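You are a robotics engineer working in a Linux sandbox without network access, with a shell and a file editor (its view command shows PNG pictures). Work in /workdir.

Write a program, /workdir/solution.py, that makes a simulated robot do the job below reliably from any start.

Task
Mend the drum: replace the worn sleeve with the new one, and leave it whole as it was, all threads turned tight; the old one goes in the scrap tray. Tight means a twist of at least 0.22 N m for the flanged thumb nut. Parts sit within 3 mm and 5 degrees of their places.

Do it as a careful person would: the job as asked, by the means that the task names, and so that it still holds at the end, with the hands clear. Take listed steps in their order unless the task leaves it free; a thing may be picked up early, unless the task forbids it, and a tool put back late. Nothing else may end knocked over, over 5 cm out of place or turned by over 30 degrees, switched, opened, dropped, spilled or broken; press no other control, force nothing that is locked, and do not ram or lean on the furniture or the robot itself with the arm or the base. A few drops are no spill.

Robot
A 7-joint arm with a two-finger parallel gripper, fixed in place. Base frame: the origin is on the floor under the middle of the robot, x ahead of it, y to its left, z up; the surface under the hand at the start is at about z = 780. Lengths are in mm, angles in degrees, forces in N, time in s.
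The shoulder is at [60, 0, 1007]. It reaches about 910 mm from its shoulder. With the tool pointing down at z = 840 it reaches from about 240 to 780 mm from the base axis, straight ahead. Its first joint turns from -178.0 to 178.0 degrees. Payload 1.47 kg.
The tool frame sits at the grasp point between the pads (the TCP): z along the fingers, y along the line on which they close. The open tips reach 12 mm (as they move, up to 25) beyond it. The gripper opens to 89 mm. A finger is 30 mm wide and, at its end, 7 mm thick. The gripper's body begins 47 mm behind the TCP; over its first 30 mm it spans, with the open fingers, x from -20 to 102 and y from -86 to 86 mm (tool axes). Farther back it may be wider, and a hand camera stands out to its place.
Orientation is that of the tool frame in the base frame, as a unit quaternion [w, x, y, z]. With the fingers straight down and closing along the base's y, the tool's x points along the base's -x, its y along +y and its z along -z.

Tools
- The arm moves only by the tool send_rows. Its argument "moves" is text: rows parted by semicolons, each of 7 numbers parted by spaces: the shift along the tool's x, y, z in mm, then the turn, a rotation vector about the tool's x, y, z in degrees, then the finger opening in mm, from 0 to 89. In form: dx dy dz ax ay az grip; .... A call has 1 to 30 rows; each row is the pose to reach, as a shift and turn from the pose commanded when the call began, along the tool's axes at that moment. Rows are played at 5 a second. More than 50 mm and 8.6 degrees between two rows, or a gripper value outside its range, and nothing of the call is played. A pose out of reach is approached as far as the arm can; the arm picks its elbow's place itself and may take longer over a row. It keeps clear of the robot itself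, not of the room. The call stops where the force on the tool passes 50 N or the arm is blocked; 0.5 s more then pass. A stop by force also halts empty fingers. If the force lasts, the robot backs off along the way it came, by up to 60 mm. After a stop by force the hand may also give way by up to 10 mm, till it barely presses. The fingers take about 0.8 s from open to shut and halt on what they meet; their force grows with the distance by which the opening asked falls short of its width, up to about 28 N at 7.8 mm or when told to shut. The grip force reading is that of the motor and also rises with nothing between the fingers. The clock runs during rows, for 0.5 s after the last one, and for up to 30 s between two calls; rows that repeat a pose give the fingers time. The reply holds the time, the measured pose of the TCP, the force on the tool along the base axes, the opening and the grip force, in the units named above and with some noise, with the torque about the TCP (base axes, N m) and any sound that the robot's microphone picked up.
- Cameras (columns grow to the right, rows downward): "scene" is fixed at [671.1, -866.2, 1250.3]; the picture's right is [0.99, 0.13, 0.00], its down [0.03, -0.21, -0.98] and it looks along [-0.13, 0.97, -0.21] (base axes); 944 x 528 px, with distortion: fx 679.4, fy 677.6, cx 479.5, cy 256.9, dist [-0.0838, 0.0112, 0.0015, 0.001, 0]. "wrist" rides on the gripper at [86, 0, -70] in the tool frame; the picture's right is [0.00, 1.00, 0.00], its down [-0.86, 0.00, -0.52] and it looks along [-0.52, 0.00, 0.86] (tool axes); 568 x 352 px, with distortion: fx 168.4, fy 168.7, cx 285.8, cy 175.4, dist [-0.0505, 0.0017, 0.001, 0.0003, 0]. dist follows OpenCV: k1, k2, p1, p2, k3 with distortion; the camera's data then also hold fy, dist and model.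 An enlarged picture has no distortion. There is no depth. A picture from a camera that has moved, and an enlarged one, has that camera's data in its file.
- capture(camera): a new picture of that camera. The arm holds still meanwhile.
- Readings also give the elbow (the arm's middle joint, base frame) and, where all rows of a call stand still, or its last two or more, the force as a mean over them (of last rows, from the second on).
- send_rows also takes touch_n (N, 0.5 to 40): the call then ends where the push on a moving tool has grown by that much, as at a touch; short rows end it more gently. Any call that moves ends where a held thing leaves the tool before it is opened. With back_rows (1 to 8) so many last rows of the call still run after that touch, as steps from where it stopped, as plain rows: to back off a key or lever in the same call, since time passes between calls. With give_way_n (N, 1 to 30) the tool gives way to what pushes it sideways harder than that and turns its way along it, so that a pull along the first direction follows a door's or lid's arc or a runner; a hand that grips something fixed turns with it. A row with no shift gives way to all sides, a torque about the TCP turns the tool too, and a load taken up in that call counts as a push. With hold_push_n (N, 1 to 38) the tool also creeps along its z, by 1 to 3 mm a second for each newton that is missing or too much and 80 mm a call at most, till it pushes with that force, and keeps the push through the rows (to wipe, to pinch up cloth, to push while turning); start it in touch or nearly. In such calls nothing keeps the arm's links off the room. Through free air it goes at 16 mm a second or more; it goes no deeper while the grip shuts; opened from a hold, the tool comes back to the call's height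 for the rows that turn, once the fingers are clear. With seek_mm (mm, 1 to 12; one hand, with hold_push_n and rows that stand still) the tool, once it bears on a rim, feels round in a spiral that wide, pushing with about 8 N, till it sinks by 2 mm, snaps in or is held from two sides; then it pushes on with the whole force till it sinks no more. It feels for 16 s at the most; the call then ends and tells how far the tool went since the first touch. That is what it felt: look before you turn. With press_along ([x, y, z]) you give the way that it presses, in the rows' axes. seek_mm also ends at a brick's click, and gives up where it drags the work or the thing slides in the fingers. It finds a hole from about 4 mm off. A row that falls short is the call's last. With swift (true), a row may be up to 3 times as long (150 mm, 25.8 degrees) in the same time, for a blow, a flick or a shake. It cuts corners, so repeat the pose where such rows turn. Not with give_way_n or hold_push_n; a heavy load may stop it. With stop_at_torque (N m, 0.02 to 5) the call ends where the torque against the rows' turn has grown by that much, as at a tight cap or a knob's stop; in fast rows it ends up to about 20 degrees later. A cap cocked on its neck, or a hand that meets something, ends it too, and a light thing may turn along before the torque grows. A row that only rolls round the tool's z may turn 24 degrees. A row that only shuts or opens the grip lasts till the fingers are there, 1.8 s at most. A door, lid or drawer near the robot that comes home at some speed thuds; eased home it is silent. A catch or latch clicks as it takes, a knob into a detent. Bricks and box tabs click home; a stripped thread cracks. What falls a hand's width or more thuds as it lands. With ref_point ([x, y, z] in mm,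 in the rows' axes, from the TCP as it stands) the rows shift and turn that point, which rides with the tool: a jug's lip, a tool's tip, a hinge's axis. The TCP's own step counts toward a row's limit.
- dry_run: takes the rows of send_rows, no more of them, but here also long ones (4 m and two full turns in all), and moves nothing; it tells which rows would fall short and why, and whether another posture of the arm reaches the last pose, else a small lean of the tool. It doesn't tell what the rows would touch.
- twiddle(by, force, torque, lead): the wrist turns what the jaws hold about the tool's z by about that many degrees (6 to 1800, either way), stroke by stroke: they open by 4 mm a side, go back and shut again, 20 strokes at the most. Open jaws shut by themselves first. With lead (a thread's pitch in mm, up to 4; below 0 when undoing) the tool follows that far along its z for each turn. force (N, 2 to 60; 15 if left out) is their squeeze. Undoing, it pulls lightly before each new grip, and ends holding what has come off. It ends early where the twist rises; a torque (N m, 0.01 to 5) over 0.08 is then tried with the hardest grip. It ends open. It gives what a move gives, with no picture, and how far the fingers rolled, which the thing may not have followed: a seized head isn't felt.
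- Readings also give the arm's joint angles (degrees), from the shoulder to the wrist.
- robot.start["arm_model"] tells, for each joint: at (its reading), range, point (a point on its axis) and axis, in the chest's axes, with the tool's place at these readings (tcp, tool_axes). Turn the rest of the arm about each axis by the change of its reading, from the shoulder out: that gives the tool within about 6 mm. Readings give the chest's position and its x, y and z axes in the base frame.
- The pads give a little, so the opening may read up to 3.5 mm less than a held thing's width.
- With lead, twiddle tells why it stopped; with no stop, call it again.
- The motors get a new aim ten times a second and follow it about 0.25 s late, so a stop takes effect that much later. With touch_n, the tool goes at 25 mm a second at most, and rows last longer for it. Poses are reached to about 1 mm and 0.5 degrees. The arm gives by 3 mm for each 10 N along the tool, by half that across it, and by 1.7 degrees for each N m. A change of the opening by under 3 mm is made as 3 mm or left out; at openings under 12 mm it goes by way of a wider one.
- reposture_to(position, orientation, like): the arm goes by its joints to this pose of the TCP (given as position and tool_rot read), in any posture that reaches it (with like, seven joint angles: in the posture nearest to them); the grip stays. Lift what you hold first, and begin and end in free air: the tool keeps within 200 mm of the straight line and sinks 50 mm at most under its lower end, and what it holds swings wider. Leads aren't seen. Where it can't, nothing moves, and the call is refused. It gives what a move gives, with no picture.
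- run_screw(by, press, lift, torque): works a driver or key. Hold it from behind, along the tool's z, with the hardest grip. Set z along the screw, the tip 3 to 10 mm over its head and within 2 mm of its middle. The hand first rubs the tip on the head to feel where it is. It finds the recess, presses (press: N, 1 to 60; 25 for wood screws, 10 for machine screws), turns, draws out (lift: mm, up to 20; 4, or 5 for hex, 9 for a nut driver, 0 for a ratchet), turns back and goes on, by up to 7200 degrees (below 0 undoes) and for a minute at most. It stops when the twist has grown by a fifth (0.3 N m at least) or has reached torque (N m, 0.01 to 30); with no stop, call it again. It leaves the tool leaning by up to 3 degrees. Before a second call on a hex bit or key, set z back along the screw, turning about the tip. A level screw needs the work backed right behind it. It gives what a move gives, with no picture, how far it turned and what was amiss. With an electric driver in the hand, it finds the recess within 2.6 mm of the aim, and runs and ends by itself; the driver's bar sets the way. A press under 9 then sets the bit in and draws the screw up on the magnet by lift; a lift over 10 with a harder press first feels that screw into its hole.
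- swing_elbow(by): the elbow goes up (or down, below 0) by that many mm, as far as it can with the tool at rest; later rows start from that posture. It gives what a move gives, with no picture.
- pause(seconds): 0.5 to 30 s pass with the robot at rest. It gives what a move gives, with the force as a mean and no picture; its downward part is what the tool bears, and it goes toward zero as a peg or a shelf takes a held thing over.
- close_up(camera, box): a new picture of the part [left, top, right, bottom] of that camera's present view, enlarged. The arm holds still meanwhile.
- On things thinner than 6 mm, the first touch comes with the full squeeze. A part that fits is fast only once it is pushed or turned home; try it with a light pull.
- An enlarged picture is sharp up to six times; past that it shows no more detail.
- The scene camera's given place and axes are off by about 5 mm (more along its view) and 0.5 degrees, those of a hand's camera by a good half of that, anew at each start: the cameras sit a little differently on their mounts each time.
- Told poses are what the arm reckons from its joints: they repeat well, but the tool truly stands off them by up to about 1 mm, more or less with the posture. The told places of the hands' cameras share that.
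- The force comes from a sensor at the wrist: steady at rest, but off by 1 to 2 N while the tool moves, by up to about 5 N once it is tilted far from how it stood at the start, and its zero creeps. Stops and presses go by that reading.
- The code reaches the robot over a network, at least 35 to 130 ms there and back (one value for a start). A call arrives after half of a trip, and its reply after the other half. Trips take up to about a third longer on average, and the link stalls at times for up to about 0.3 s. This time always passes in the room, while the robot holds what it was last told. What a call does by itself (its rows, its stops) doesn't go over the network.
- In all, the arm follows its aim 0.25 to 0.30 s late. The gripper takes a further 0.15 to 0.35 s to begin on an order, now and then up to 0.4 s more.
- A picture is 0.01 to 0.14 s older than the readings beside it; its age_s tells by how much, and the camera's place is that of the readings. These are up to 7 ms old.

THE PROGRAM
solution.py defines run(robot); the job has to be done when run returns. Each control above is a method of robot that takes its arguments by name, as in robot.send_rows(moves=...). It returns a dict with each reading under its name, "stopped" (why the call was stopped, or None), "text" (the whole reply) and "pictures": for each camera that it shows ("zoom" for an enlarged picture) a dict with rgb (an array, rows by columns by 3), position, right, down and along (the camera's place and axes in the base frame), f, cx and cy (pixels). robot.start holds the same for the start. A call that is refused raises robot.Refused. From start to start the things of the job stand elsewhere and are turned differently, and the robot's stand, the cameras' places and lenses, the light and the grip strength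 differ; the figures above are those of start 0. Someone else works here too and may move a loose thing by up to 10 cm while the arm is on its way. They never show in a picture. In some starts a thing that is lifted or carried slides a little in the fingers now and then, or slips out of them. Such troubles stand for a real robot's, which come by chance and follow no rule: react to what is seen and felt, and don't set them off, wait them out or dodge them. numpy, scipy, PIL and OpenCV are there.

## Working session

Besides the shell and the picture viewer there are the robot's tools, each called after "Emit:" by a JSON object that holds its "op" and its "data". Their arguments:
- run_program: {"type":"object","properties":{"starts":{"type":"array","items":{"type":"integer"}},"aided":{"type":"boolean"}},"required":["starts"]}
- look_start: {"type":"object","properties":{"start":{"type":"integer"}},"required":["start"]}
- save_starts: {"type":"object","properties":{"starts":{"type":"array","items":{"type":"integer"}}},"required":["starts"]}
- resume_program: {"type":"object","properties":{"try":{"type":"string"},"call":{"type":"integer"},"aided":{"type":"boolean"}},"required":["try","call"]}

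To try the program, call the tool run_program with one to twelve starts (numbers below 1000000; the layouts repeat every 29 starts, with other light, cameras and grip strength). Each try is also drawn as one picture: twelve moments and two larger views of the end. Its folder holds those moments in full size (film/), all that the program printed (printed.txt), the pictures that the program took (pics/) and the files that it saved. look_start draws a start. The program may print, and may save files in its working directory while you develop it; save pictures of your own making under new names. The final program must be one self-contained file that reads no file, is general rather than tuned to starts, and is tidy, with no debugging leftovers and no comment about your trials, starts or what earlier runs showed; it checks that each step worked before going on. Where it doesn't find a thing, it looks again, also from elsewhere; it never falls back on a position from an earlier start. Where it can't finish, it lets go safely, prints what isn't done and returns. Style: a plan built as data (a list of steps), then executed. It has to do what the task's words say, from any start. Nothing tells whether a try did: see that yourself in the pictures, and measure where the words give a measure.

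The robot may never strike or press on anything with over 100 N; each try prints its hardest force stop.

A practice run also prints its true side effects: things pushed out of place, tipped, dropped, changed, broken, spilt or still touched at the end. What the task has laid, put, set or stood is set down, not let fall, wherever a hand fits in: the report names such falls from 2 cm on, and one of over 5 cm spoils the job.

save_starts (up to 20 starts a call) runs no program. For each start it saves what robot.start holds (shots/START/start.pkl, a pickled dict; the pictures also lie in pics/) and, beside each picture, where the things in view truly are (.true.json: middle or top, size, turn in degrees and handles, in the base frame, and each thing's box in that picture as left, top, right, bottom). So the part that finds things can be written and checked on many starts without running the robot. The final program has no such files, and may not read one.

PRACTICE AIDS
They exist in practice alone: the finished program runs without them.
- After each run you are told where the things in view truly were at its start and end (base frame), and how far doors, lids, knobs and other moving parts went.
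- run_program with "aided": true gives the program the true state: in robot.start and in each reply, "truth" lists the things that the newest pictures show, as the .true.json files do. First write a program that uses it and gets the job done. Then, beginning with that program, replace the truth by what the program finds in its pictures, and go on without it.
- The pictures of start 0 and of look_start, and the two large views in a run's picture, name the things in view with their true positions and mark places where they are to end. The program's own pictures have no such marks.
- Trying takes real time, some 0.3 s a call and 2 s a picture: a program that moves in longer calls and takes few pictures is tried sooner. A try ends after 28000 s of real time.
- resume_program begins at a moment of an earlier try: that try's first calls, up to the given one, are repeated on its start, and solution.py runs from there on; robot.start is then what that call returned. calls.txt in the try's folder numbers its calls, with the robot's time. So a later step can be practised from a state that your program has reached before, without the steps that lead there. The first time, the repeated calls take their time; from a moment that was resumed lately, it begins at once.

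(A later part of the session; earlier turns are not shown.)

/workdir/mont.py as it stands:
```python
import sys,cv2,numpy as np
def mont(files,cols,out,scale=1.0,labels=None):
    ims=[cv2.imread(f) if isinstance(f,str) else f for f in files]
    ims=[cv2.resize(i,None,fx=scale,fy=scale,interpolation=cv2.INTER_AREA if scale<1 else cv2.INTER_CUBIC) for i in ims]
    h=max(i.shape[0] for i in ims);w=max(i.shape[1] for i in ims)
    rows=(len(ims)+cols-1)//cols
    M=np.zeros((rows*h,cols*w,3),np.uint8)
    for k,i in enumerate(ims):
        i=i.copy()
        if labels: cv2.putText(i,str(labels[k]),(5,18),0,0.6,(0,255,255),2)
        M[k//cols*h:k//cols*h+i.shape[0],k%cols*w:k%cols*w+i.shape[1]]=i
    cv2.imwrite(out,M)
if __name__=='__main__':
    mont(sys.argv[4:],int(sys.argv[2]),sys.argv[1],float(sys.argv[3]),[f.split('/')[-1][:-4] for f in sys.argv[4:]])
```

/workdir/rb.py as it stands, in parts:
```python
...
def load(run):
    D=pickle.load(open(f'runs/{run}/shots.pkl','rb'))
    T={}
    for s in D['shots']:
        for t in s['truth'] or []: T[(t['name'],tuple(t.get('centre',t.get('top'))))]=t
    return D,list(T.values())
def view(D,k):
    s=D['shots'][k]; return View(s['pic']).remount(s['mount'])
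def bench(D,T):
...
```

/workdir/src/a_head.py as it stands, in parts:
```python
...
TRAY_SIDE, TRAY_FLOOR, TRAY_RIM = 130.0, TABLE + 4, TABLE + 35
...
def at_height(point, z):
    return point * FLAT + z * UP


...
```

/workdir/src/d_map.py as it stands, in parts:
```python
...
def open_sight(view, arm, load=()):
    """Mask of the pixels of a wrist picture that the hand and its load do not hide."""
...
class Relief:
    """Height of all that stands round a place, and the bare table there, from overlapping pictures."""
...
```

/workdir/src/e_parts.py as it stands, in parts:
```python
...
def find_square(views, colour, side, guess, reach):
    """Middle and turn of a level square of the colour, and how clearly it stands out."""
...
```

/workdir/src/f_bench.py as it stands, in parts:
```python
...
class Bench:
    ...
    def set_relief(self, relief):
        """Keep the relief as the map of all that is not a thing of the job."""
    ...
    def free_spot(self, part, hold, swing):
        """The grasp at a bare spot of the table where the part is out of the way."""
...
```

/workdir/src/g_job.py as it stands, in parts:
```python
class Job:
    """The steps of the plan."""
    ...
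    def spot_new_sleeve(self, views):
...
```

```bash
cd /workdir && head -c 29000 src/g_job.py
```

```text
class Job:
    """The steps of the plan."""
    STROKE = 288.0

    def __init__(self, robot):
        self.robot = robot
        self.arm = Arm(robot)
        self.eye = Eye(self.arm)
        self.bench = Bench(self.arm.chain)
        self.shoulder = self.arm.chain.shoulder
        self.held = self.hold = None
        self.unloaded = np.zeros(3)

    # Moving about

    def swing(self):
        return self.bench.swing(self.arm.aim, self.arm.aim_axes)

    def load(self):
        """Points on the held part, in tool axes."""
        if not self.held:
            return []
        rim = self.held.girth * toward(np.arange(0, 360, 20)) - self.hold.offset(0)
        return [GRIP + (rim + z * UP) @ lean(0, self.hold.tilt) for z in np.linspace(0, self.held.height, 4)]

    def rise(self):
        arm = self.arm
        level = HOVER - (arm.aim_axes @ GRIP)[2]
        if arm.aim[2] < level - 1:
            arm.follow([(at_height(arm.aim, min(arm.aim[2] + 10, level)), arm.aim_axes),
                        (at_height(arm.aim, level), arm.aim_axes)], step=25)

    def travel(self, point, axes):
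        """Take the grip point to a point above the things, passing over all that is in the way."""
        arm = self.arm
        self.rise()
        if abs(arm.joints[2]) > 35:
            arm.move(arm.aim + 60 * (UP - toward(bearing(arm.aim - self.shoulder))))
            arm.repose(arm.aim, arm.aim_axes)
        goal = point - axes @ GRIP
        ends = arm.chain.solve([arm.aim, goal], [arm.aim_axes, axes])[0]
        joints = np.linspace(*ends, int(np.abs(ends[1] - ends[0]).max() / 7) + 3)[1:-1]
        places, turns = arm.chain.forward(joints)[2:]
        lift = np.maximum(HOVER - (places + turns @ GRIP)[:, 2], 0)
        for _ in range(10 if self.bench.relief else 0):
            lift += 12 * (self.bench.arm_room(joints, arm.opening, load=self.load(), lift=lift) < 15)
        places += np.outer(ndimage.maximum_filter1d(lift, 3), UP)
        if not arm.follow([*zip(places, turns), (goal, axes)], rest=1):
            raise Trouble(f'the arm was stopped on its way: {arm.stopped}')

    def hover(self, grasp, what):
        if grasp is None:
            raise Trouble(f'there is no room for the hand at the {what}')
        self.travel(at_height(grasp.place(grasp.foot) + grasp.axes @ GRIP, HOVER), grasp.axes)

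    def descend(self, z):
        """Lower the TCP to that height, where it should touch nothing."""
        if not self.arm.go_level(z, touch_n=6):
            self.check_grip()
            raise Trouble('the hand met something on its way down')

    def look_from_above(self, target, reach, slant=20):
        vantage = self.bench.vantage(target, slant, self.swing())
        if vantage is None:
            return None
        self.travel(*vantage)
        return self.eye.look(target, reach, self.load())

    # Finding things

    def view_from(self, heading, radius, swing, tilt):
        """A whole picture from high above a point given by its heading and distance from the shoulder."""
        arm, axes = self.arm, lean(heading + swing, tilt)
        place = at_height(self.shoulder + radius * toward(heading), TABLE + 440) - axes @ CAMERA
        if length(turn_vector(arm.aim_axes.T @ axes)) < 30:
            arm.move(place, axes, rest=1)
        elif arm.aim[2] < TABLE + 340 or not arm.repose(place, axes):
            self.travel(place + axes @ GRIP, axes)
        return self.eye.look()

    def spot_drum(self):
        """Rough place of the drum: from the scene camera, else by looking round with the hand."""
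        places = grid(self.shoulder, 850, 8, TABLE)
        first = View(self.robot.capture(camera='scene')['pictures']['scene'])
        others = (self.view_from(heading, 450, 120, 0) for heading in range(120, -121, -30))
        for view in itertools.chain([first], others):
            place, score = best_of(places, drum_score([view], places))
            if score > 0.2:
                return place
        raise Trouble('the drum is nowhere to be seen')

    def find_drum(self):
        """Find the drum, and use it to learn how the wrist camera sits."""
        arm, part = self.arm, self.bench.parts['yellow sleeve']
        place = self.spot_drum()
        heading = bearing(place - self.shoulder)
        radius = max(length((place - self.shoulder) * FLAT) - 100, 430)
        view = self.view_from(heading + np.degrees(180 / radius), radius, 110, 0)
        places = grid(place, 160, 3, TABLE)
        place, score = best_of(places, ndimage.gaussian_filter(drum_score([view], places), 2))
        if score < 0.12:
            raise Trouble('the drum is not where it seemed to be')
        self.bench.set_arbor(place)
        views = []
        for swing, back, up in ((130, 100, 100), (130, 0, 0), (90, 80, 0), (0, 50, 0), (0, 0, 0), (-90, 80, 0), (-130, 0, 0)):
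            arm.move(at_height(place - back * toward(heading), HOVER + up), lean(heading + swing), rest=1)
            views.append(self.eye.look(part.middle, 50))
        self.bench.set_arbor(self.eye.calibrate(views, part, part.foot))

    def survey(self):
        """Map the table round the drum from two arcs of views, and find the tray and the new sleeve."""
        bench = self.bench
        heading, radius = bearing(bench.arbor - self.shoulder), length((bench.arbor - self.shoulder) * FLAT)
        arcs = [[self.view_from(heading + np.degrees(way * aside / far), far, swing, tilt)
                 for aside in range(-240, 241, 80)]
                for far, swing, tilt, way in ((max(radius - 180, 400), -90, -15, 1),
                                              (np.clip(radius + 30, 590, 690), 0, -22, -1))]
        views = arcs[0] + arcs[1]
        places = grid(bench.arbor, 130, 4, TABLE)
        if length(best_of(places, drum_score(views, places))[0] - bench.arbor) > 15:
            self.find_drum()
            raise Trouble('the drum has been moved')
        bench.block_turn = find_square(views, 'green', BLOCK_SIDE, at_height(bench.arbor, BLOCK_TOP), 3)[1]
        bench.tray, bench.tray_turn, score = find_square(views, 'orange', TRAY_SIDE, at_height(bench.arbor, TRAY_RIM), 500)
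        if score < 0.12:
            raise Trouble('the scrap tray is nowhere to be seen')
        self.spot_new_sleeve(views)
        pairs = [pair for arc in arcs for way in (1, -1) for pair in itertools.pairwise(arc[::way])]
        bench.set_relief(Relief(pairs, bench.arbor))

    def spot_new_sleeve(self, views):
        bench, part = self.bench, self.bench.parts['new sleeve']
        feet = grid(bench.arbor, 450, 6, TABLE)
        feet[..., 2] = bench.ground(feet)
        seen = sum(view.sample(view.sight, feet) for view in views)
        tint = sum(view.wall_tint(part.colour, feet, part.radius, part.height) for view in views) / np.maximum(seen, 3)
        found = []
        for _ in range(10):
            foot, red = best_of(feet, tint)
            tint[length(feet - foot) < 45] = 0
            near = grid(foot, 10, 1, foot[2]).reshape(-1, 3)
            scores = [edge_score(view, part, near, UP, 1) for view in views if view.sample(view.sight, foot[None]) > 0.5]
            if red > 0.1 and len(scores) > 1:
                found.append(best_of(near, np.mean(scores, 0)))
        foot, score = max(found, key=lambda entry: entry[1], default=(None, 0))
        if score < 0.25:
            raise Trouble('the new sleeve is nowhere to be seen')
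        part.foot, part.axis = foot, UP

    def sight_arbor(self):
        """Find the arbor by the uppermost sleeve or ring on it. False if it is not about where it was."""
        bench = self.bench
        part = [part for part in [bench.collar, *bench.stack] if part.name != 'nut'][-1]
        foot, score = locate(self.eye.look(part.middle, 45), part, part.foot, 14)
        if score > 0.45:
            bench.set_arbor(foot)
        return score > 0.45

    def find_block(self):
        """Look for the drum's block round the place where it was."""
        bench = self.bench
        for slant in (15, 28):
            view = self.look_from_above(at_height(bench.arbor, BLOCK_TOP), 200, slant)
            if view:
                place, angle, score = find_square([view], 'green', BLOCK_SIDE, at_height(bench.arbor, BLOCK_TOP), 150)
                if score > 0.03:
                    bench.block_turn = angle
                    return bench.set_arbor(place)
        raise Trouble('the drum is not where it was')

    def find_tray(self):
        bench = self.bench
        for slant in (8, 20):
            view = self.look_from_above(bench.tray, 220, slant)
            if view:
                place, angle, score = find_square([view], 'orange', TRAY_SIDE, bench.tray, 150)
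                if score > 0.1:
                    moved = length(place - bench.tray) > 25
                    bench.tray, bench.tray_turn = place, angle
                    if not moved:
                        return
        raise Trouble('the scrap tray is not where it was')

    def sight_part(self, view, part, guess, reach):
        """Foot of the part if it stands within reach of the guess, else None."""
        bench = self.bench
        feet = grid(guess, reach, 2.5, TABLE).reshape(-1, 3)
        feet[:, 2] = bench.ground(feet)
        for other in bench.parts.values():
            if other is not part and other.foot is not None:
                feet = feet[length((feet - other.middle) * FLAT) > 30]
        if not len(feet):
            return None
        foot, score = locate(view, part, best_of(feet, edge_score(view, part, feet, UP, 1))[0], 4)
        coloured = not part.colour or view.wall_tint(part.colour, foot[None], part.radius, part.height)[0] > 0.05
        return foot if score > 0.45 and coloured else None

    def search(self, part):
        """Look for a part that is not where it was, ever farther from there."""
        bench, last = self.bench, at_height(part.foot, TABLE)
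        stations = [last + far * toward(float(heading)) for far, spacing in ((0, 360), (170, 60), (340, 30))
                    for heading in range(0, 360, spacing)]
        for station in stations:
            view = self.look_from_above(station, 150)
            foot = self.sight_part(view, part, station, 150) if view else None
            if foot is not None:
                part.foot, part.axis = foot, UP
                return
        raise Trouble(f'the {part.name} is nowhere to be seen')

    # Holding

    def close_on(self, part):
        self.arm.set_opening(2 * part.radius - 12)
        if abs(self.arm.width + 1 - 2 * part.radius) > 4:
            self.arm.set_opening(part.opening)
            raise Trouble(f'the fingers did not get the {part.name}')

    def take(self, part):
        """Note that the gripped part is in the hand, and how it sits there."""
        if part in self.bench.stack:
            self.bench.stack.remove(part)
        self.held = part
        self.note_hold(part.foot, 0)
        part.foot = None

    def note_hold(self, foot, tip):
        arm = self.arm
        upright = turn(bearing(arm.axes[:, 0]) * UP) @ turn([0, tip, 0])
        aside, _, level = (arm.place + arm.axes @ GRIP - foot) @ upright
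        self.hold = Hold(np.degrees(np.arcsin(-arm.axes[2, 0])) - tip, level, aside)

    def check_grip(self):
        arm, part = self.arm, self.held
        if part and arm.width < 2 * part.radius - 8:
            self.held, part.foot, part.axis = None, at_height(arm.place, TABLE), UP
            raise Trouble(f'the {part.name} slipped out of the fingers')

    def has_slid(self):
        """Look at the held part, and note its new hold if it has slid or tipped in the fingers."""
        self.check_grip()
        arm, part, heading = self.arm, self.held, bearing(self.arm.axes[:, 0])
        expected = arm.place + arm.axes @ GRIP - self.hold.offset(heading)
        foot, tip, score = locate_in_hand(self.eye.look(expected + part.height / 2 * UP, 38), part, expected, heading)
        slid = score > 0.5 and (length((foot - expected) * FLAT) > 3 or abs(foot - expected)[2] > 2 or abs(tip) > 2)
        if slid:
            self.note_hold(foot, tip)
        return slid

    def let_go(self, foot):
        part, self.held = self.held, None
        self.arm.set_opening(part.opening)
        part.foot, part.axis = foot, UP
        self.rise()

    def fetch(self, name):
        """Get the part into the hand from wherever it is."""
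        part = self.bench.parts[name]
        if part in self.bench.stack:
            self.pull_off(part)
        elif self.held is not part:
            self.pick_up(part)
        return part

    def pick_up(self, part):
        arm, bench = self.arm, self.bench
        arm.opening = part.opening
        for _ in range(5):
            grasp = bench.table_grasp(part, self.swing())
            foot = None
            if grasp:
                self.hover(grasp, part.name)
                self.descend(grasp.place(part.foot)[2] + 75)
                arm.feel()
                foot = self.sight_part(self.eye.look(part.middle, 45), part, part.foot, 20)
            if foot is None:
                self.search(part)
                continue
            moved, part.foot = length(foot - part.foot), foot
            if moved < max(grasp.room / 3, 2):
                break
        else:
            raise Trouble(f'the hand does not get at the {part.name}')
        place = grasp.place(foot)
        arm.move(at_height(place, arm.aim[2]))
        self.descend(place[2] + part.height + 3)
        arm.settle(at_height(place, arm.aim[2]), grasp.axes, 1.5)
        self.descend(place[2])
        arm.settle(place, grasp.axes, 0.8)
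        self.close_on(part)
        self.take(part)
        self.rise()

    def set_down(self, choose, what):
        """Stand the held part where choose() tells."""
        arm, part = self.arm, self.held
        for _ in range(3):
            grasp = choose()
            self.hover(grasp, what)
            if not self.has_slid():
                break
        level = grasp.place(grasp.foot)[2]
        self.descend(level + 12)
        if arm.go_level(level - 7, 1.5, touch_n=3):
            raise Trouble(f'the {part.name} found no ground at the {what}')
        self.check_grip()
        self.let_go(grasp.foot)

    def put_aside(self):
        self.set_down(lambda: self.bench.free_spot(self.held, self.hold, self.swing()), 'table')

    # At the arbor

    def go_to_arbor(self, part, level, swing):
        """Hover over the arbor, having seen that it is there and how the held part sits."""
        bench = self.bench
        for _ in range(5):
            before, hold = bench.arbor, self.hold if self.held else part.hold
            if not suits_arbor(part, hold, level):
                self.put_aside()
                raise Trouble(f'the {part.name} has to be gripped anew')
            if part.hold.tilt:
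                grasp = bench.arbor_grasp(part, level, hold)
            else:
                grasp = Grasp(before, hold, lean(bearing(before - self.shoulder) + swing))
            self.hover(grasp, 'drum')
            if not self.sight_arbor():
                self.find_block()
            elif length(bench.arbor - before) < 5 and not (self.held and self.has_slid()):
                return grasp
        raise Trouble('the arbor is not to be made out')

    def pull_off(self, part):
        arm, bench = self.arm, self.bench
        arm.opening = part.opening
        grasp = self.go_to_arbor(part, part.foot[2], -self.STROKE / 2)
        place, level = grasp.place(part.foot), arm.aim[2]
        arm.settle(at_height(place, level), grasp.axes, 1.5)
        self.descend(place[2])
        arm.settle(place, grasp.axes, 0.8)
        self.unloaded = arm.force
        self.close_on(part)
        arm.ease(self.unloaded)
        if not part.hold.tilt:
            self.unscrew(part)
            part.foot = part.foot + (arm.place - place) * UP
        self.take(part)
        for _ in range(8):
            if arm.go_level(level, touch_n=7):
                return
            self.check_grip()
            arm.ease(self.unloaded)
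        bench.stack.append(part)
        self.let_go(None)
        bench.set_arbor(bench.arbor)
        raise Trouble(f'the {part.name} sticks on the arbor')

    def regrip(self, nut, by):
        self.arm.set_opening(nut.opening - 4)
        self.arm.roll(by)
        self.close_on(nut)

    def unscrew(self, nut):
        """Turn the nut stroke by stroke until it follows a light pull."""
        arm = self.arm
        for stroke in range(1, 25):
            arm.roll(-self.STROKE, -PITCH * self.STROKE / 360)
            if stroke * self.STROKE > 360 * THREAD / PITCH:
                level = arm.aim[2]
                if arm.go_level(level + 5, 1, touch_n=5) and (arm.feel() - self.unloaded)[2] > -4:
                    return
                arm.go_level(level)
            self.regrip(nut, self.STROKE)
        raise Trouble('the nut does not come off')

    def thread(self, part):
        """Lower the held part over the arbor until it rests."""
        arm, bench = self.arm, self.bench
        rest = bench.stack_top() + (0 if part.hold.tilt else THREAD)
        grasp = self.go_to_arbor(part, rest, self.STROKE / 2)
        foot = -grasp.place(np.zeros(3))
        along, across = toward(bearing(grasp.axes[:, 0])), grasp.axes[:, 1]
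        for off in (0 * along, 2 * along, -2 * along, 2 * across, -2 * across):
            arm.settle(at_height(bench.arbor + off, ARBOR_TIP + 5) - foot, grasp.axes)
            self.unloaded = arm.force
            if self.slip_on(rest, foot[2]):
                return
            arm.ease(self.unloaded)
            arm.go_level(ARBOR_TIP + 5 - foot[2])
        self.put_aside()
        raise Trouble(f'the {part.name} has to be gripped anew')

    def slip_on(self, rest, foot):
        """Feel the way down the arbor. foot is the height of the part's foot over the TCP."""
        arm = self.arm
        if not arm.go_level(ARBOR_TIP - 7 - foot, 2, touch_n=5):
            self.check_grip()
            return False
        for level in sorted({max(SHOULDER - 8, rest + 5), rest + 5}, reverse=True):
            for push in (6, 9, 12, 15):
                done = arm.go_level(level - foot, 3 if level > SHOULDER - 10 else 5, touch_n=push)
                self.check_grip()
                arm.ease(self.unloaded)
                if done:
                    break
            else:
                return False
        for push in (3, 6):
            arm.go_level(rest - 5 - foot, 1.2, touch_n=push)
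            if arm.place[2] + foot < rest + 1.5:
                break
        return arm.place[2] + foot < rest + 3

    def screw_down(self, nut):
        """Run the nut down its thread, then turn it on in small steps until it is tight."""
        arm = self.arm
        for _ in range(20):
            if not arm.roll(self.STROKE, PITCH * self.STROKE / 360, 12 if _ > 6 else 23.5, stop_at_torque=0.15):
                break
            self.regrip(nut, -self.STROKE)
        else:
            raise Trouble('the nut does not take the thread')
        arm.set_opening(nut.opening - 4)
        if self.swing() < 0:
            arm.roll(-72)
        idle = self.twist()
        arm.set_opening(0)
        for _ in range(30):
            arm.roll(2, step=1.5)
            if idle - self.twist() < -TIGHT:
                return
        raise Trouble('the nut does not get tight')

    def twist(self):
        """The torque about the vertical, as the median of a few readings."""
        readings = [self.arm.torque[2]]
        for _ in range(2):
            self.arm.move(self.arm.aim)
            readings.append(self.arm.torque[2])
        return np.median(readings)

    # Steps

    def lay_aside(self, name):
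        self.fetch(name)
        self.put_aside()

    def scrap(self, name):
        part = self.fetch(name)
        self.find_tray()
        self.set_down(lambda: self.bench.tray_grasp(part, self.hold), 'scrap tray')

    def fit(self, name):
        part = self.fetch(name)
        self.thread(part)
        if not part.hold.tilt:
            self.screw_down(part)
        self.bench.stack.append(part)
        self.let_go(None)
        self.bench.set_arbor(self.bench.arbor)

    def withdraw(self):
        arm = self.arm
        self.rise()
        arm.move(arm.aim + 90 * (UP - toward(bearing(arm.aim - self.shoulder))))


PLAN = [
    (Job.find_drum,), (Job.survey,),
    (Job.lay_aside, 'nut'), (Job.lay_aside, 'yellow sleeve'), (Job.lay_aside, 'upper ring'),
    (Job.lay_aside, 'blue sleeve'), (Job.lay_aside, 'lower ring'), (Job.scrap, 'worn sleeve'),
    (Job.fit, 'new sleeve'), (Job.fit, 'lower ring'), (Job.fit, 'blue sleeve'),
    (Job.fit, 'upper ring'), (Job.fit, 'yellow sleeve'), (Job.fit, 'nut'),
]


def run(robot):
    job = Job(robot)
    for number, (step, *arguments) in enumerate(PLAN):
        for _ in range(8):
            try:
                job.check_grip()
                step(job, *arguments)
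                break
            except Trouble as trouble:
                reason = trouble
        else:
            print('Not done:', reason)
            break
    job.withdraw()
```

```bash
cd /workdir && tail -c +29001 src/g_job.py; cat x1.py; cat lib.py rb.py
```

```text
def run(robot):
    job = Job(robot); arm = job.arm; nut = job.bench.parts['nut']
    c = np.array([t['centre'] for t in robot.start['truth'] if t['name'] == 'arbor block'][0]); h = bearing(c - job.shoulder)
    arm.repose(at_height(c, 1060), lean(h + 60)); arm.opening = nut.opening
    arm.settle(at_height(c, 1000), lean(h + 60)); arm.go_level(961); arm.settle(at_height(c, 961), lean(h + 60))
    un = arm.force; job.close_on(nut); arm.ease(un)
    note = arm.note
    def note2(r):
        note(r)
        for k in r:
            if 'sound' in k or 'heard' in k: print('SOUND', r[k])
    arm.note = note2
    def T(n=5):
        o = [arm.torque[2]]
        for _ in range(n - 1): arm.move(arm.aim); o.append(arm.torque[2])
        return np.array(o)
    def yaws():
        t = {t['name'][:5]: t for t in robot.capture(camera='wrist')['truth']}
        return '(b%d n%d %s)' % (wrap(y0 - t['arbor']['yaw']), wrap(t['arbor']['yaw'] - t['flang']['yaw']), t['flang']['foot_top_z'][0])
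    y0 = [t['yaw'] for t in robot.start['truth'] if t['name'] == 'arbor block'][0]
    def sweep(by, n, lim):
        o = []
        for k in range(n):
            arm.roll(by, step=3); t = T(); o.append('%.0f:%d±%d' % (wrap(h + 60 - bearing(arm.axes[:, 0])), 100 * t.mean(), 100 * t.std()))
            if k % 4 == 3: o.append('F%.1f z%.1f' % (arm.force[2], arm.place[2]) + yaws())
            if abs(t.mean()) > lim: break
        print(*o, 'w%.1f' % arm.width)
    print((100 * T(8)).round(), un)
    if c[0] == 700: sweep(2, 24, 0.9); sweep(-2, 12, 9)
    elif c[0] == 448: sweep(-2, 8, 9); sweep(2, 20, 0.35); sweep(-2, 8, 9); sweep(2, 20, 0.5)
    else:
        for k in range(6): arm.go_level(arm.aim[2] - 1); print(arm.place[2], arm.feel()[2], (100 * T(5)).round())
        arm.go_level(arm.aim[2] + 6); sweep(3, 8, 0.3); sweep(20, 8, 0.3); arm.set_opening(46); arm.roll(-300); arm.set_opening(22); sweep(20, 15, 0.3)
    arm.set_opening(60); arm.go_level(1040)
import glob,pickle,time,sys,os
for f in sorted(glob.glob('/workdir/src/[a-y]*.py')): exec(compile(open(f).read(),f,'exec'))
from mont import mont
from lay import truth
np.set_printoptions(precision=2,suppress=True,linewidth=200)
def where(T,name): return [np.array(t.get('centre',t.get('top'))) for t in T if t['name']==name]
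from lib import *
from m2 import draw
def load(run):
    D=pickle.load(open(f'runs/{run}/shots.pkl','rb'))
    T={}
    for s in D['shots']:
        for t in s['truth'] or []: T[(t['name'],tuple(t.get('centre',t.get('top'))))]=t
    return D,list(T.values())
def view(D,k):
    s=D['shots'][k]; return View(s['pic']).remount(s['mount'])
def bench(D,T):
    B=Bench(Chain(D['start'])); tr={t['name']:t for t in T[::-1]}
    B.set_arbor(where(T,'arbor block')[0]); B.block_turn=tr['arbor block']['yaw']
    n=[k for k in tr if k.startswith('scrap')][0]
    B.tray=at_height(where(T,n)[0],TRAY_RIM); B.tray_turn=tr[n]['yaw']
    N=B.parts['new sleeve']; N.foot=where(T,'new sleeve')[0]-16*UP; N.axis=UP
    R=Relief.__new__(Relief); R.__dict__=D['relief']; B.set_relief(R)
    return B
```

```bash
cd /workdir && ls runs | tr '\n' ' '; ls runs/011_start1 runs/011_start0; cat runs/011_start1/printed.txt | tail -5; tail -3 runs/011_start1/log.txt | cut -c1-200; du -sh runs; df -h /workdir | tail -1
cat > p1.py <<'E'
from rb import *
import resource,tracemalloc
rss=lambda:resource.getrusage(0).ru_maxrss//1024
D,T=load('011_start0'); print(rss(), len(D['shots']))
V=[view(D,k) for k,s in enumerate(D['shots']) if s['tag'].startswith('survey')]
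from types import SimpleNamespace as N
for v,s in zip(V,[s for s in D['shots'] if s['tag'].startswith('survey')]): v.sight=open_sight(v,N(**s))
B=bench(D,T); print('bench',rss())
def t(n,f):
    tracemalloc.start(); t0=time.process_time(); r=f(); print(n,'%.1fs'%(time.process_time()-t0),[x>>20 for x in tracemalloc.get_traced_memory()],rss()); tracemalloc.stop(); return r
t('sq',lambda:find_square(V,'orange',TRAY_SIDE,at_height(B.arbor,TRAY_RIM),500))
t('new',lambda:Job.spot_new_sleeve(N(bench=B),V))
pairs=[pair for arc in (V[:7],V[7:]) for way in (1,-1) for pair in itertools.pairwise(arc[::way])]
R=t('relief',lambda:Relief(pairs,B.arbor))
t('set',lambda:B.set_relief(R))
t('spot',lambda:B.free_spot(B.parts['nut'],B.parts['nut'].hold,0))
print([s['pic']['rgb'].shape for s in D['shots']][:12])
E
python3 p1.py
```

```text
003_start0 004_start0 005_start0 006_start0 006_start1 006_start2 006_start3 006_start4 006_start5 007_start0 007_start29 007_start58 008_start0 008_start1 008_start10 008_start11 008_start2 008_start3 008_start4 008_start5 008_start6 008_start7 008_start8 008_start9 009_start12 009_start13 009_start14 009_start15 009_start16 009_start17 009_start18 009_start19 009_start20 009_start21 009_start22 009_start23 010_start11 010_start7 011_start0 011_start1 011_start10 011_start11 011_start12 011_start2 011_start3 011_start4 011_start5 011_start6 011_start8 011_start9 012_start11 012_start2 013_start11 013_start2 014_start11 014_start2 015_start0 015_start11 015_start2 runs/011_start0:
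calls.txt
film
film.png
log.txt
pics
printed.txt
shots.pkl
solution.py

runs/011_start1:
calls.txt
film
film.png
log.txt
pics
printed.txt
solution.py
  39.3 #45  <find_square ([649.8 129.0 804.0] 78 0.11)
  39.3 #45  <find_square ([616.8 321.0 815.0] 3 0.38)
  39.3 #45  >spot_new_sleeve ..
1.7G	runs
/dev/vda        252G  3.2G   79G   4% /
129 57
bench 298
sq 1.4s [14, 26] 298
new 3.9s [64, 74] 298
relief 27.1s [1, 83] 548
set 0.5s [23, 145] 548
spot 1.4s [0, 28] 548
[(528, 944, 3), (352, 568, 3), (351, 568, 3), (351, 568, 3), (351, 568, 3), (351, 568, 3), (351, 568, 3), (351, 568, 3), (351, 568, 3), (352, 568, 3), (352, 568, 3), (352, 568, 3)]
```

```bash
cd /workdir && for r in 013_start11 013_start2 014_start11 014_start2 015_start0 015_start11 015_start2; do echo "== $r"; head -c 1500 runs/$r/printed.txt; done; grep -l twiddle runs/*/calls.txt; tail -42 runs/011_start0/log.txt | cut -c1-110 | sed -E 's/ +/ /g'
```

```text
== 013_start11
False 9.955972008952727 [-0.08 -0.09 -0.12]
   0.0 #0 >regrip nut -90
-79:0±0/31.1 -77:2±1/31.1 -75:1±1/31.1 -73:1±0/31.1 -71:2±1/31.1 -69:2±1/31.1 -67:2±0/31.1 -65:2±0/31.1 -63:2±1/31.1 -61:2±0/31.1 -59:3±1/31.1 -57:3±0/31.1 -55:2±1/31.1 -53:3±1/31.1 -51:4±0/31.1 -49:2±1/31.1 -47:3±1/31.1 -45:1±1/31.1 -43:3±1/31.1 -41:1±1/31.1 Fz10.8 z960.9 [('arbor', 3.0), ('flang', -50.0)]
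-43:-1±1/31.1 -45:-2±1/31.1 -46:-2±0/31.1 -48:-3±1/31.1 -50:-3±1/31.1 -53:-2±1/31.1 -55:-2±0/31.1 -57:0±0/31.1 -59:-1±1/31.1 -60:-2±0/31.1 -62:-2±1/31.1 -65:-2±1/31.1 Fz9.1 z960.5 [('arbor', 3.0), ('flang', -27.0)]
-63:4±0/31.1 -61:1±1/31.1 -59:3±1/31.1 -57:2±1/31.1 -55:3±0/31.1 -53:1±0/31.1 -51:3±1/31.1 -49:3±1/31.1 -47:3±1/31.1 -45:3±1/31.1 -43:1±1/31.1 -41:2±2/31.1 -39:3±1/31.1 -37:3±0/31.1 -35:3±1/31.1 -33:2±0/31.1 -30:2±1/31.1 -29:1±1/31.1 -27:3±1/31.1 -25:2±2/31.1 -23:1±1/31.1 -21:2±1/31.1 -19:3±1/31.1 -17:1±1/31.1 Fz9.6 z960.0 [('arbor', 3.0), ('flang', -75.0)]
== 013_start2
False 0.5147521793304293 [ 0.09  0.02 -0.21]
   0.0 #0 >regrip nut -90
-88:2±0/31.2 -86:1±0/31.2 -84:2±0/31.2 -82:2±1/31.2 -80:1±1/31.2 -78:0±1/31.2 -76:0±1/31.2 -74:1±1/31.2 -72:2±0/31.2 -70:0±2/31.2 -68:0±1/31.2 -66:-1±2/31.2 -64:0±1/31.2 -62:0±2/31.2 -60:0±1/31.2 -58:0±1/31.2 -56:0±1/31.2 -54:0±2/31.2 -52:0±3/31.2 -50:0±1/31.2 Fz6.7 z960.5 [('arbor', -141.0), ('flang', 178.0)]
-52:-1±2/31.2 -54:0±2/31.2 -56:-2±1/31.2 -58:-1±2/31.2 -60:-1±2/31.2 -62:-2±0/31.2 -64:0±1/31.2 -66:-1±2/31.2 -68:-2±1/31.2 -70:0±2/31.2 -72:0±2/31.2 -74:-1±1/31.2 Fz7.0 z960.5 [('arbor', -141.0), ('flang', -158.0)]
-72:0±2/31.2 -70:0±2/31.2 -68:1±2/31.2 -66:-1±2/31.2 -64:-1±1/31.2 -62:-1±1/31.2 -60:2±0/31.2 -58:0±2/31.2 -56:2±0/31.2 -54:0±2/31.2 -52:2±1/31.2 -50:2±1/31.2 -48:1±1/31.2 -46:2±0/31.2 -44:1±1/31.2 -42:2±0/31.2 -40:2±1/31.2 -38:1±0/31.2 -36:3±0/31.2 -34:1±1/31.2 -32:0±2/31.2 -30:1±1/31.2 -28:1±2/31.2 -26:0±2/31.2 Fz4.9 z960.0 [('arbor', -141.0), ('flang', 154.0)]
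== 014_start11
1 50,16 50,16 31.8
   0.0 #0 >regrip nut -37
-25:2±0/33.3 -23:2±0/33.3 -21:2±0/33.3 -19:2±1/33.3 -17:2±1/33.3 -15:2±0/33.3 -13:3±0/33.3 -11:4±0/33.3 -9:4±0/33.3 -7:3±0/33.3 -5:3±0/33.3 -3:3±0/33.3 -1:4±0/32.9 1:4±0/32.9 3:3±0/32.9 5:3±0/32.9 7:4±0/32.9 9:3±1/32.9 11:4±0/32.9 13:3±0/32.9 Fz9.3 z959.3 [('arbor', 3.0), ('flang', -51.0)]
11:-1±2/32.9 9:-1±1/32.9 7:-1±1/32.9 5:-1±1/32.6 3:-1±1/32.6 1:-1±1/32.6 -1:-1±1/32.6 -3:-2±1/32.6 -5:-2±1/32.6 -7:-2±2/32.6 -9:-1±1/32.6 -11:-1±2/32.6 Fz9.3 z959.4 [('arbor', 3.0), ('flang', -30.0)]
-9:4±0/32.6 -7:3±0/32.6 -6:3±0/32.6 -3:3±0/32.6 -2:3±1/32.6 1:3±1/32.6 3:3±2/31.8 5:3±1/31.8 7:3±0/31.8 9:2±1/31.8 10:3±0/31.8 12:0±1/31.8 14:1±1/31.8 17:3±1/31.8 19:2±0/31.8 21:2±1/31.8 23:2±1/31.8 25:2±1/31.8 27:3±0/31.8 29:4±0/31.8 31:3±1/31.8 33:3±0/31.8 35:3±1/31.8 37:2±1/31.8 Fz10.2 z959.2 [('arbor', 3.0), ('flang', -80.0)]
== 014_start2
1 44,31 44,31 31.5
   0.0 #0 >regrip nut -37
-25:2±0/32.7 -23:3±0/32.7 -21:0±2/31.2 -19:-1±3/31.2 -17:0±2/31.2 -15:-1±2/31.2 -13:0±3/31.2 -11:2±1/31.2 -9:1±1/31.2 -7:0±2/31.2 -5:1±1/31.2 -3:2±0/31.2 -1:0±2/31.2 1:0±1/31.2 3:0±2/31.2 5:1±2/31.2 7:1±2/31.2 9:-1±2/31.2 11:3±0/31.2 13:0±2/31.2 Fz6.4 z959.4 [('arbor', -141.0), ('flang', 160.0)]
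11:-3±2/31.2 9:-2±0/31.2 7:-2±1/31.2 5:-2±1/31.2 3:0±2/31.2 1:0±2/31.2 -1:-1±1/31.2 -3:-1±3/31.2 -5:-1±1/31.2 -7:0±2/31.2 -9:-1±2/31.2 -11:0±1/31.2 Fz6.7 z959.5 [('arbor', -141.0), ('flang', -176.0)]
-9:2±0/31.2 -7:1±2/31.2 -5:0±2/31.2 -3:-2±1/31.2 -1:1±1/31.2 1:0±3/31.2 3:0±2/31.2 5:-1±2/31.2 7:-1±2/31.2 9:0±0/31.2 11:2±1/31.2 13:2±1/31.2 15:1±1/31.2 17:0±1/31.2 19:1±2/31.2 21:0±2/31.2 23:0±2/31.2 25:2±1/31.2 27:0±2/31.2 29:0±2/31.2 31:0±2/31.2 33:0±2/31.2 35:2±2/31.2 37:1±2/31.2 Fz6.1 z959.5 [('arbor', -141.0), ('flang', 136.0)]
== 015_start0
[-8.  7. -8.  6. -4. -4.  6. -4.] [-0.11 -0.01 -0.14]
961.6 2.17 [3. 1. 1. 2. 2.]
961.6 4.12 [2. 1. 2. 0. 2.]
961.6 5.45 [1. 4. 2. 2. 2.]
961.6 6.75 [2. 2. 1. 3. 1.]
961.6 8.09 [1. 2. 2. 0. 2.]
961.5 9.37 [3. 2. 2. 2. 3.]
3:3±6 6:13±3 9:9±2 12:1±2 F-2.2 z960.3(b0 n3 930.0) 15:2±2 18:1±3 21:0±3 24:2±1 F-3.0 z960.2(b0 n14 930.0) w33.5
44:1±3 64:5±1 84:7±2 104:10±12 F-3.1 z960.4(b0 n80 930.0) 123:39±8 w32.0
-130:24±1 -109:-14±3 -90:29±1 -70:-4±3 F0.1 z960.4(b0 n96 930.0) -50:38±6 w33.2
== 015_start11
[ 7. 15. 18. 16.  8. 14. 14. 23.] [-0.21 -0.16 -0.01]
1:15±5 3:14±5 5:18±5 7:24±3 F0.3 z960.7(b0 n9 930.0) 10:23±11 11:4±1 14:4±0 16:3±2 F-3.7 z960.8(b0 n18 930.0) 18:4±0 20:4±2 22:5±2 24:7±1 F-3.7 z960.8(b0 n27 930.0) 26:6±3 28:5±2 30:4±1 32:8±1 F-3.8 z960.7(b0 n36 930.0) 34:4±1 36:7±2 38:8±3 40:10±2 F-3.5 z960.7(b0 n44 930.0) 42:9±3 44:11±3 46:12±4 48:10±4 F-3.7 z960.8(b0 n52 930.0) w31.1
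46:-9±4 44:-19±6 43:-47±14 41:-39±13 F-1.0 z960.7(b0 n47 930.0) 38:-14±4 36:-11±0 34:-11±0 32:-11±2 F-3.6 z960.6(b0 n40 930.0) 30:-10±0 28:-10±1 26:-8±0 24:-5±1 F-3.7 z960.6(b-1 n32 930.0) w31.8
== 015_start2
[-7.  3. 13. 15. 13. 10.  9.  9.] [-0.17 -0.09 -0.09]
-2:-5±10 -4:-2±1 -6:-15±2 -8:-11±2 F-4.8 z960.7(b0 n-6 930.0) -10:-12±3 -12:-13±1 -14:-10±2 -16:-10±2 F-4.8 z960.7(b0 n-14 930.0) w31.2
-14:2±0 -12:1±0 -10:-1±1 -8:0±1 F-4.7 z960.7(b0 n-6 930.0) -6:0±1 -4:-1±1 -2:0±1 0:1±1 F-4.9 z960.6(b0 n1 930.0) 2:1±2 4:2±0 6:2±2 8:2±1 F-5.0 z960.5(b0 n9 930.0) 10:1±1 12:2±1 14:2±1 16:1±1 F-4.8 z960.5(b0 n17 930.0) 18:1±2 20:2±1 22:2±1 24:3±1 F-4.8 z960.5(b0 n25 930.0) w31.2
22:-1±2 20:-2±1 18:-1±2 16:-1±1 F-4.7 z960.5(b0 n17 930.0) 14:-1±1 12:-2±0 11:-1±1 8:-1±1 F-4.7 z960.6(b0 n9 930.0) w31.2
10:1±1 12:1±1 14:3±2 16:3±1 F-5.0 z960.6(b0 n17 930.0) 18:1±2 20:1±1 22:3±1 24:3±2 F-4.8 z960.5(b0 n25 930.0) 26:3±2 28:3±1 30:1±2 32:1±0 F-5.0 z960.5(b0 n33 930.0) 34:2±4 36:4±3 38:3±2 40:1±3 F-4.8 z960.5(b0 n41 930.0) 42:2±0 44:0±2 46:0±1 48:3±1 F-4.8 z960.5(b0 n49 930.0) w31.2
runs/005_start0/calls.txt
 848.7 #439 <twist 0.19
 849.6 #440 . send 2 [597.0 297.6 962.1] F [-1.4 -1.1 1.3] T0.15 w31.2 j3=-55 
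 849.6 #440 >twist
 850.5 #441 . send 1 [597.0 297.6 962.1] F [-0.43 -0.26 0.52] T0.16 w31.5 j3=-55 
 851.2 #442 . send 1 [597.0 297.6 962.1] F [-0.41 -0.21 0.48] T0.25 w31.5 j3=-55 
 851.2 #442 <twist 0.16
 852.2 #443 . send 2 [597.0 297.6 962.1] F [0.00 -0.20 0.10] T0.23 w31.5 j3=-55 
 852.2 #443 >twist
 853.0 #444 . send 1 [597.0 297.6 962.1] F [-0.47 -0.08 0.45] T0.27 w31.5 j3=-55 
 853.8 #445 . send 1 [597.0 297.6 962.1] F [-0.46 -0.05 0.46] T0.21 w31.5 j3=-55 
 853.8 #445 <twist 0.23
 854.8 #446 . send 2 [597.0 297.6 962.1] F [-0.20 -0.40 0.30] T0.34 w31.5 j3=-55 
 854.8 #446 >twist
 855.6 #447 . send 1 [597.0 297.6 962.1] F [-0.40 -0.24 0.47] T0.33 w31.5 j3=-55 
 856.4 #448 . send 1 [597.0 297.6 962.1] F [-0.34 -0.21 0.48] T0.15 w31.5 j3=-55 
 856.4 #448 <twist 0.33
 857.3 #449 . send 2 [597.1 297.5 962.1] F [-1.2 -0.7 0.8] T0.27 w31.5 j3=-56 
 857.3 #449 >twist
 858.1 #450 . send 1 [597.1 297.5 962.1] F [-0.33 -0.31 0.50] T0.16 w31.5 j3=-56 
 858.9 #451 . send 1 [597.1 297.5 962.1] F [-0.35 -0.25 0.47] T0.22 w31.5 j3=-56 
 858.9 #451 <twist 0.22
 859.9 #452 . send 2 [597.1 297.5 962.1] F [0.10 -0.60 0.00] T0.51 w31.5 j3=-56 
 859.9 #452 >twist
 860.6 #453 . send 1 [597.1 297.5 962.1] F [-0.47 -0.34 0.33] T0.22 w31.5 j3=-56 
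 861.4 #454 . send 1 [597.1 297.5 962.1] F [-0.50 -0.25 0.32] T0.34 w31.5 j3=-56 
 861.4 #454 <twist 0.34
 862.4 #455 . send 2 [597.1 297.5 962.1] F [0.00 -0.40 0.10] T0.54 w31.5 j3=-56 
 862.4 #455 >twist
 863.2 #456 . send 1 [597.1 297.5 962.1] F [-0.68 -0.32 0.44] T0.24 w31.5 j3=-56 
 864.0 #457 . send 1 [597.1 297.5 962.1] F [-0.70 -0.29 0.44] T0.21 w31.5 j3=-56 
 864.0 #457 <twist 0.24
 865.0 #458 . send 2 [597.1 297.4 962.1] F [-0.30 -0.30 -0.10] T0.63 w31.5 j3=-56 
 865.0 #458 >twist
 865.8 #459 . send 1 [597.1 297.4 962.1] F [-0.70 -0.42 0.27] T0.51 w31.5 j3=-56 
 866.5 #460 . send 1 [597.1 297.4 962.1] F [-0.81 -0.35 0.34] T0.38 w31.5 j3=-56 
 866.5 #460 <twist 0.51
 866.5 #460 >let_go None
 867.7 #461 . send 1 [597.1 297.4 962.0] F [-0.71 -0.20 0.00] T0.00 w49.2 j3=-56 
 869.1 #462 . send 3 [597.2 297.5 1006.0] F [-0.50 -0.30 -0.50] T0.00 w49.2 j3=-58 
 869.1 #462 >withdraw
 870.5 #463 . send 3 [518.9 253.3 1096.1] F [-0.70 -0.20 0.00] T0.01 w49.2 j3=-70 
 870.5 #463 mount [2.1 5.0 3.9 0.3 -0.0 -0.1] cpu 70.81
```

```bash
cd /workdir && for r in 005_start0 007_start0 007_start29 012_start11 012_start2; do echo "== $r"; head -c 2600 runs/$r/printed.txt; done; grep twiddle runs/005_start0/calls.txt
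```

```text
== 005_start0
rep t 3.1 cmd [ 596.4  296.8 1100. ] pos [596.4, 296.8, 1100.0] F [-0.2, 0.2, 0.1] T [-0.02, -0.04, 0.0] w 88.8 0.1 stop None j [30.4, 34.7, -2.9, 46.6, 1.6, 98.7, -1.5] []
above t 4.4 cmd [ 596.  297. 1000.] pos [594.8, 296.9, 999.3] F [-0.2, -0.1, -0.4] T [0.0, -0.03, 0.0] w 60.0 0.1 stop None j [30.8, 28.4, -2.5, 73.3, 1.1, 78.5, -2.0] []
at t 5.8 cmd [596. 297. 962.] pos [594.8, 297.4, 961.8] F [0.0, -0.1, 0.0] T [0.01, 0.0, 0.0] w 60.0 0.0 stop None j [30.8, 28.8, -2.3, 78.9, 1.1, 72.6, -1.9] []
grip t 7.8 cmd [596. 297. 962.] pos [595.3, 296.5, 962.0] F [-0.5, -2.6, 0.0] T [-0.11, -0.09, -0.05] w 33.2 27.6 stop None j [30.7, 28.6, -2.3, 79.2, 1.2, 72.3, -1.9] []
clock: 7.8
position: [595.3, 296.5, 962.0]
tool_rot: [0.0, 0.965, 0.261, 0.0]
ft_force: [-0.5, -2.6, 0.0]
mean force: [-0.09, -1.3, 0.05]
wrist_torque: [-0.11, -0.09, -0.05]
gripper_width: 33.2
finger_force: 27.6
joint angles: [30.7, 28.6, -2.3, 79.2, 1.2, 72.3, -1.9]
elbow: [221.0, 92.9, 1239.1]
joints allow a turn about the tool's z of: [190.0, -190.0]
chest position: [-0.1, -0.0, 1007.0]
chest axes: [[1.0, 0.0, 0.0], [0.0, 1.0, 0.0001], [0.0, -0.0001, 1.0]]
tw t 44.7 cmd [596.2 296.9 963.4] pos [596.2, 296.9, 963.4] F [-0.3, -0.1, -0.2] T [0.01, -0.06, 0.0] w 50.0 0.1 stop None j [26.6, 29.2, 3.2, 77.8, -1.4, 73.4, -0.1] []
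clock: 44.7
position: [596.2, 296.9, 963.4]
tool_rot: [-0.001, 0.966, 0.258, -0.005]
ft_force: [-0.3, -0.1, -0.2]
mean force: [-0.05, 0.09, 0.07]
wrist_torque: [0.01, -0.06, 0.0]
gripper_width: 50.0
finger_force: 0.1
joint angles: [26.6, 29.2, 3.2, 77.8, -1.4, 73.4, -0.1]
elbow: [227.9, 87.1, 1236.9]
chest position: [-0.1, 0.1, 1007.0]
chest axes: [[1.0, 0.0, 0.0], [0.0, 1.0, 0.0], [0.0, 0.0, 1.0]]
fingers rolled: -360.0
strokes: 4
90.50006890296936
      flanged thumb nut [596.0, 297.0, 941.0] -37.0 0
      arbor block [596.0, 297.0, 867.0] -47.0 0
      yellow sleeve [596.0, 297.0, 914.0] -47.0 0
tw t 82.1 cmd [596.  296.7 964.6] pos [596.0, 296.7, 964.6] F [-0.1, -0.3, -0.1] T [0.06, -0.02, 0.0] w 48.0 0.0 stop None j [24.5, 29.5, 5.9, 77.3, -2.5, 74.1, 0.8] []
clock: 82.1
position: [596.0, 296.7, 964.6]
tool_rot: [-0.003, 0.967, 0.255, -0.007]
ft_force: [-0.1, -0.3, -0.1]
mean force: [-0.12, -0.28, -0.02]
wrist_torque: [0.06, -0.02, 0.0]
gripper_width: 48.0
finger_force: 0.0
joint angles: [24.5, 29.5, 5.9, 77.3, -2.5, 74.1, 0.8]
elbow: [230.1, 84.1, 1235.8]
chest position: [-0.1, 0.1, 1007.0]
chest axes: [[1.0, 0.0, 0.0], [0.0, 1.0, 0.0], [0.0, 0.0, 1.0]]
fingers rolled: -360.0
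strokes: 4
91.44065642356873
      flanged thumb nut [596.0, 297.0, 942.0] -38.0 0
    == 007_start0
== 007_start29
== 012_start11
-1.7:-2±1 -3.8:-1±1 -5.8:-1±3 -7.7:-2±1 -9.6:-2±1 -11.7:-3±1 -13.8:-1±1 -15.5:-2±0 Fz3.6 w31.4
-21.8:-2±1 -27.8:0±2 -33.7:-2±0 -39.6:-2±1 Fz3.7 w31.1
-34.0:0±2 -28.0:2±2 -21.9:3±3 Fz3.9 w31.1
-19.8:2±2 -18.0:2±0 -15.9:0±2 -13.8:4±0 -11.8:4±1 -9.9:2±2 -7.9:2±1 -5.8:1±1 -4.0:3±1 -1.8:1±1 0.2:3±0 2.0:3±1 4.3:2±1 6.3:3±1 8.1:3±1 10.1:2±0 12.3:1±0 14.3:2±1 16.1:1±1 18.3:3±0 Fz3.7 w31.1
16.1:-1±1 14.1:-2±1 12.4:-2±1 10.4:-2±0 8.3:-2±0 6.2:-2±0 4.2:-2±0 2.2:-3±0 Fz3.7 w31.1
5.3:2±0 8.1:2±0 11.1:2±0 14.1:3±0 16.9:2±0 20.0:3±0 23.1:2±0 25.9:3±0 29.0:3±0 32.1:3±0 35.2:3±0 38.0:3±0 41.2:2±1 44.0:3±0 47.0:3±0 50.1:2±0 Fz3.4 w31.1
clock: 286.2
position: [700.8, 72.1, 1040.3]
tool_rot: [0.0, 0.99, 0.142, 0.0]
ft_force: [0.1, -0.2, -0.2]
mean force: [0.06, -0.22, -0.32]
wrist_torque: [0.04, 0.01, 0.0]
gripper_width: 59.9
finger_force: 0.0
joint angles: [9.2, 40.3, -5.8, 47.6, 3.7, 92.2, -11.3]
elbow: [287.1, 30.9, 1197.1]
joints allow a turn about the tool's z of: [190.0, -170.0]
chest position: [-0.1, 0.0, 1007.0]
chest axes: [[1.0, 0.0, 0.0], 
None clock: 287.4
position: [716.7, 73.6, 1039.5]
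tool_rot: [0.0, 0.99, 0.142, -0.001]
ft_force: [0.2, -0.1, 0.0]
wrist_torque: [0.02, 0.02, 0.0]
gripper_width: 59.9
finger_force: 0.2
joint angles: [7.7, 52.2, -4.9, 27.0, 3.9, 101.1, -10.8]
elbow: [322.1, 31.1, 1145.0]
out of reach, approached as far as the arm can: row 1 (row 1: the arm is stretched; short by 24.0 mm and 0.0 degrees)
joints allow a turn about the tool's  ['stopped', 'text', 'clock', 'position', 'tool_rot', 'ft_force', 'wrist_torque', 'gripper_width', 'finger_force', 'joint angles', 'elbow', 'out of reach, approached as far as the arm can', "joints allow a turn about the tool's z of", 'chest position', 'chest axes', 'truth', 'pictures']
== 012_start2
-2.0:-1±2 -4.0:-1±2 -5.9:0±2 -8.1:0±2 -10.0:0±2 -12.1:-3±1 -14.1:-1±2 -16.0:-2±1 Fz4.7 w31.2
-21.9:-1±1 -28.0:0±2 -33.9:-1±2 -39.7:-2±1 Fz4.5 w31.2
-34.0:0±1 -28.3:1±1 -22.0:0±2 Fz4.6 w31.2
-20.1:0±2 -18.0:1±2 -16.1:1±1 -14.1:1±1 -12.1:-1±2 -10.0:0±3 -8.0:0±2 -5.9:0±2 -4.0:2±0 -2.2:1±1 0.0:1±1 2.0:0±2 4.0:2±1 5.9:1±1 8.1:0±2 10.1:2±1 12.0:-2±1 14.1:1±2 16.0:2±1 18.1:-1±1 Fz4.6 w31.2
16.1:1±2 14.1:-1±2 12.1:0±2 10.2:-1±2 8.1:-1±2 5.9:-2±1 4.0:-1±1 2.0:-2±0 Fz5.0 w31.2
4.8:0±1 8.0:0±1 11.0:2±1 14.2:1±1 17.1:1±2 20.1:0±2 22.8:0±2 26.0:0±2 29.0:1±1 31.9:-1±2 34.9:0±2 37.7:1±2 41.1:0±2 44.0:2±2 47.0:-1±2 50.0:0±3 Fz3.3 w31.2
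clock: 278.0
position: [447.8, -381.7, 1039.7]
tool_rot: [0.003, 0.955, -0.296, 0.002]
ft_force: [-0.1, -0.3, -0.3]
mean force: [-0.04, -0.28, -0.38]
wrist_torque: [0.05, -0.02, 0.0]
gripper_width: 60.0
finger_force: 0.1
joint angles: [-36.6, 12.8, -9.1, 89.3, 1.9, 77.7, -11.4]
elbow: [148.2, -75.9, 1281.0]
joints allow a turn about the tool's z of: [190.0, -170.0]
chest position: [0.1, -0.1, 1006.9]
chest axes: [[1.
None clock: 279.9
position: [532.6, -465.7, 1039.0]
tool_rot: [0.003, 0.955, -0.297, 0.002]
ft_force: [-0.1, -0.3, 0.2]
wrist_torque: [0.06, 0.0, 0.01]
gripper_width: 60.0
finger_force: 0.0
joint angles: [-43.6, 54.7, -4.3, 22.5, 3.5, 102.6, -10.8]
elbow: [252.0, -188.8, 1134.1]
out of reach, approached as far as the arm can: row 4 (row 4: the arm is stretched; short by 41.0 mm and 0.0 degrees)
joints allow a turn about t ['stopped', 'text', 'clock', 'position', 'tool_rot', 'ft_force', 'wrist_torque', 'gripper_width', 'finger_force', 'joint angles', 'elbow', 'out of reach, approached as far as the arm can', "joints allow a turn about the tool's z of", 'chest position', 'chest axes', 'truth', 'pictures']
7 44.7 s twiddle
9 82.1 s twiddle
11 151.2 s twiddle
13 214.0 s twiddle
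15 279.0 s twiddle
17 352.5 s twiddle
```

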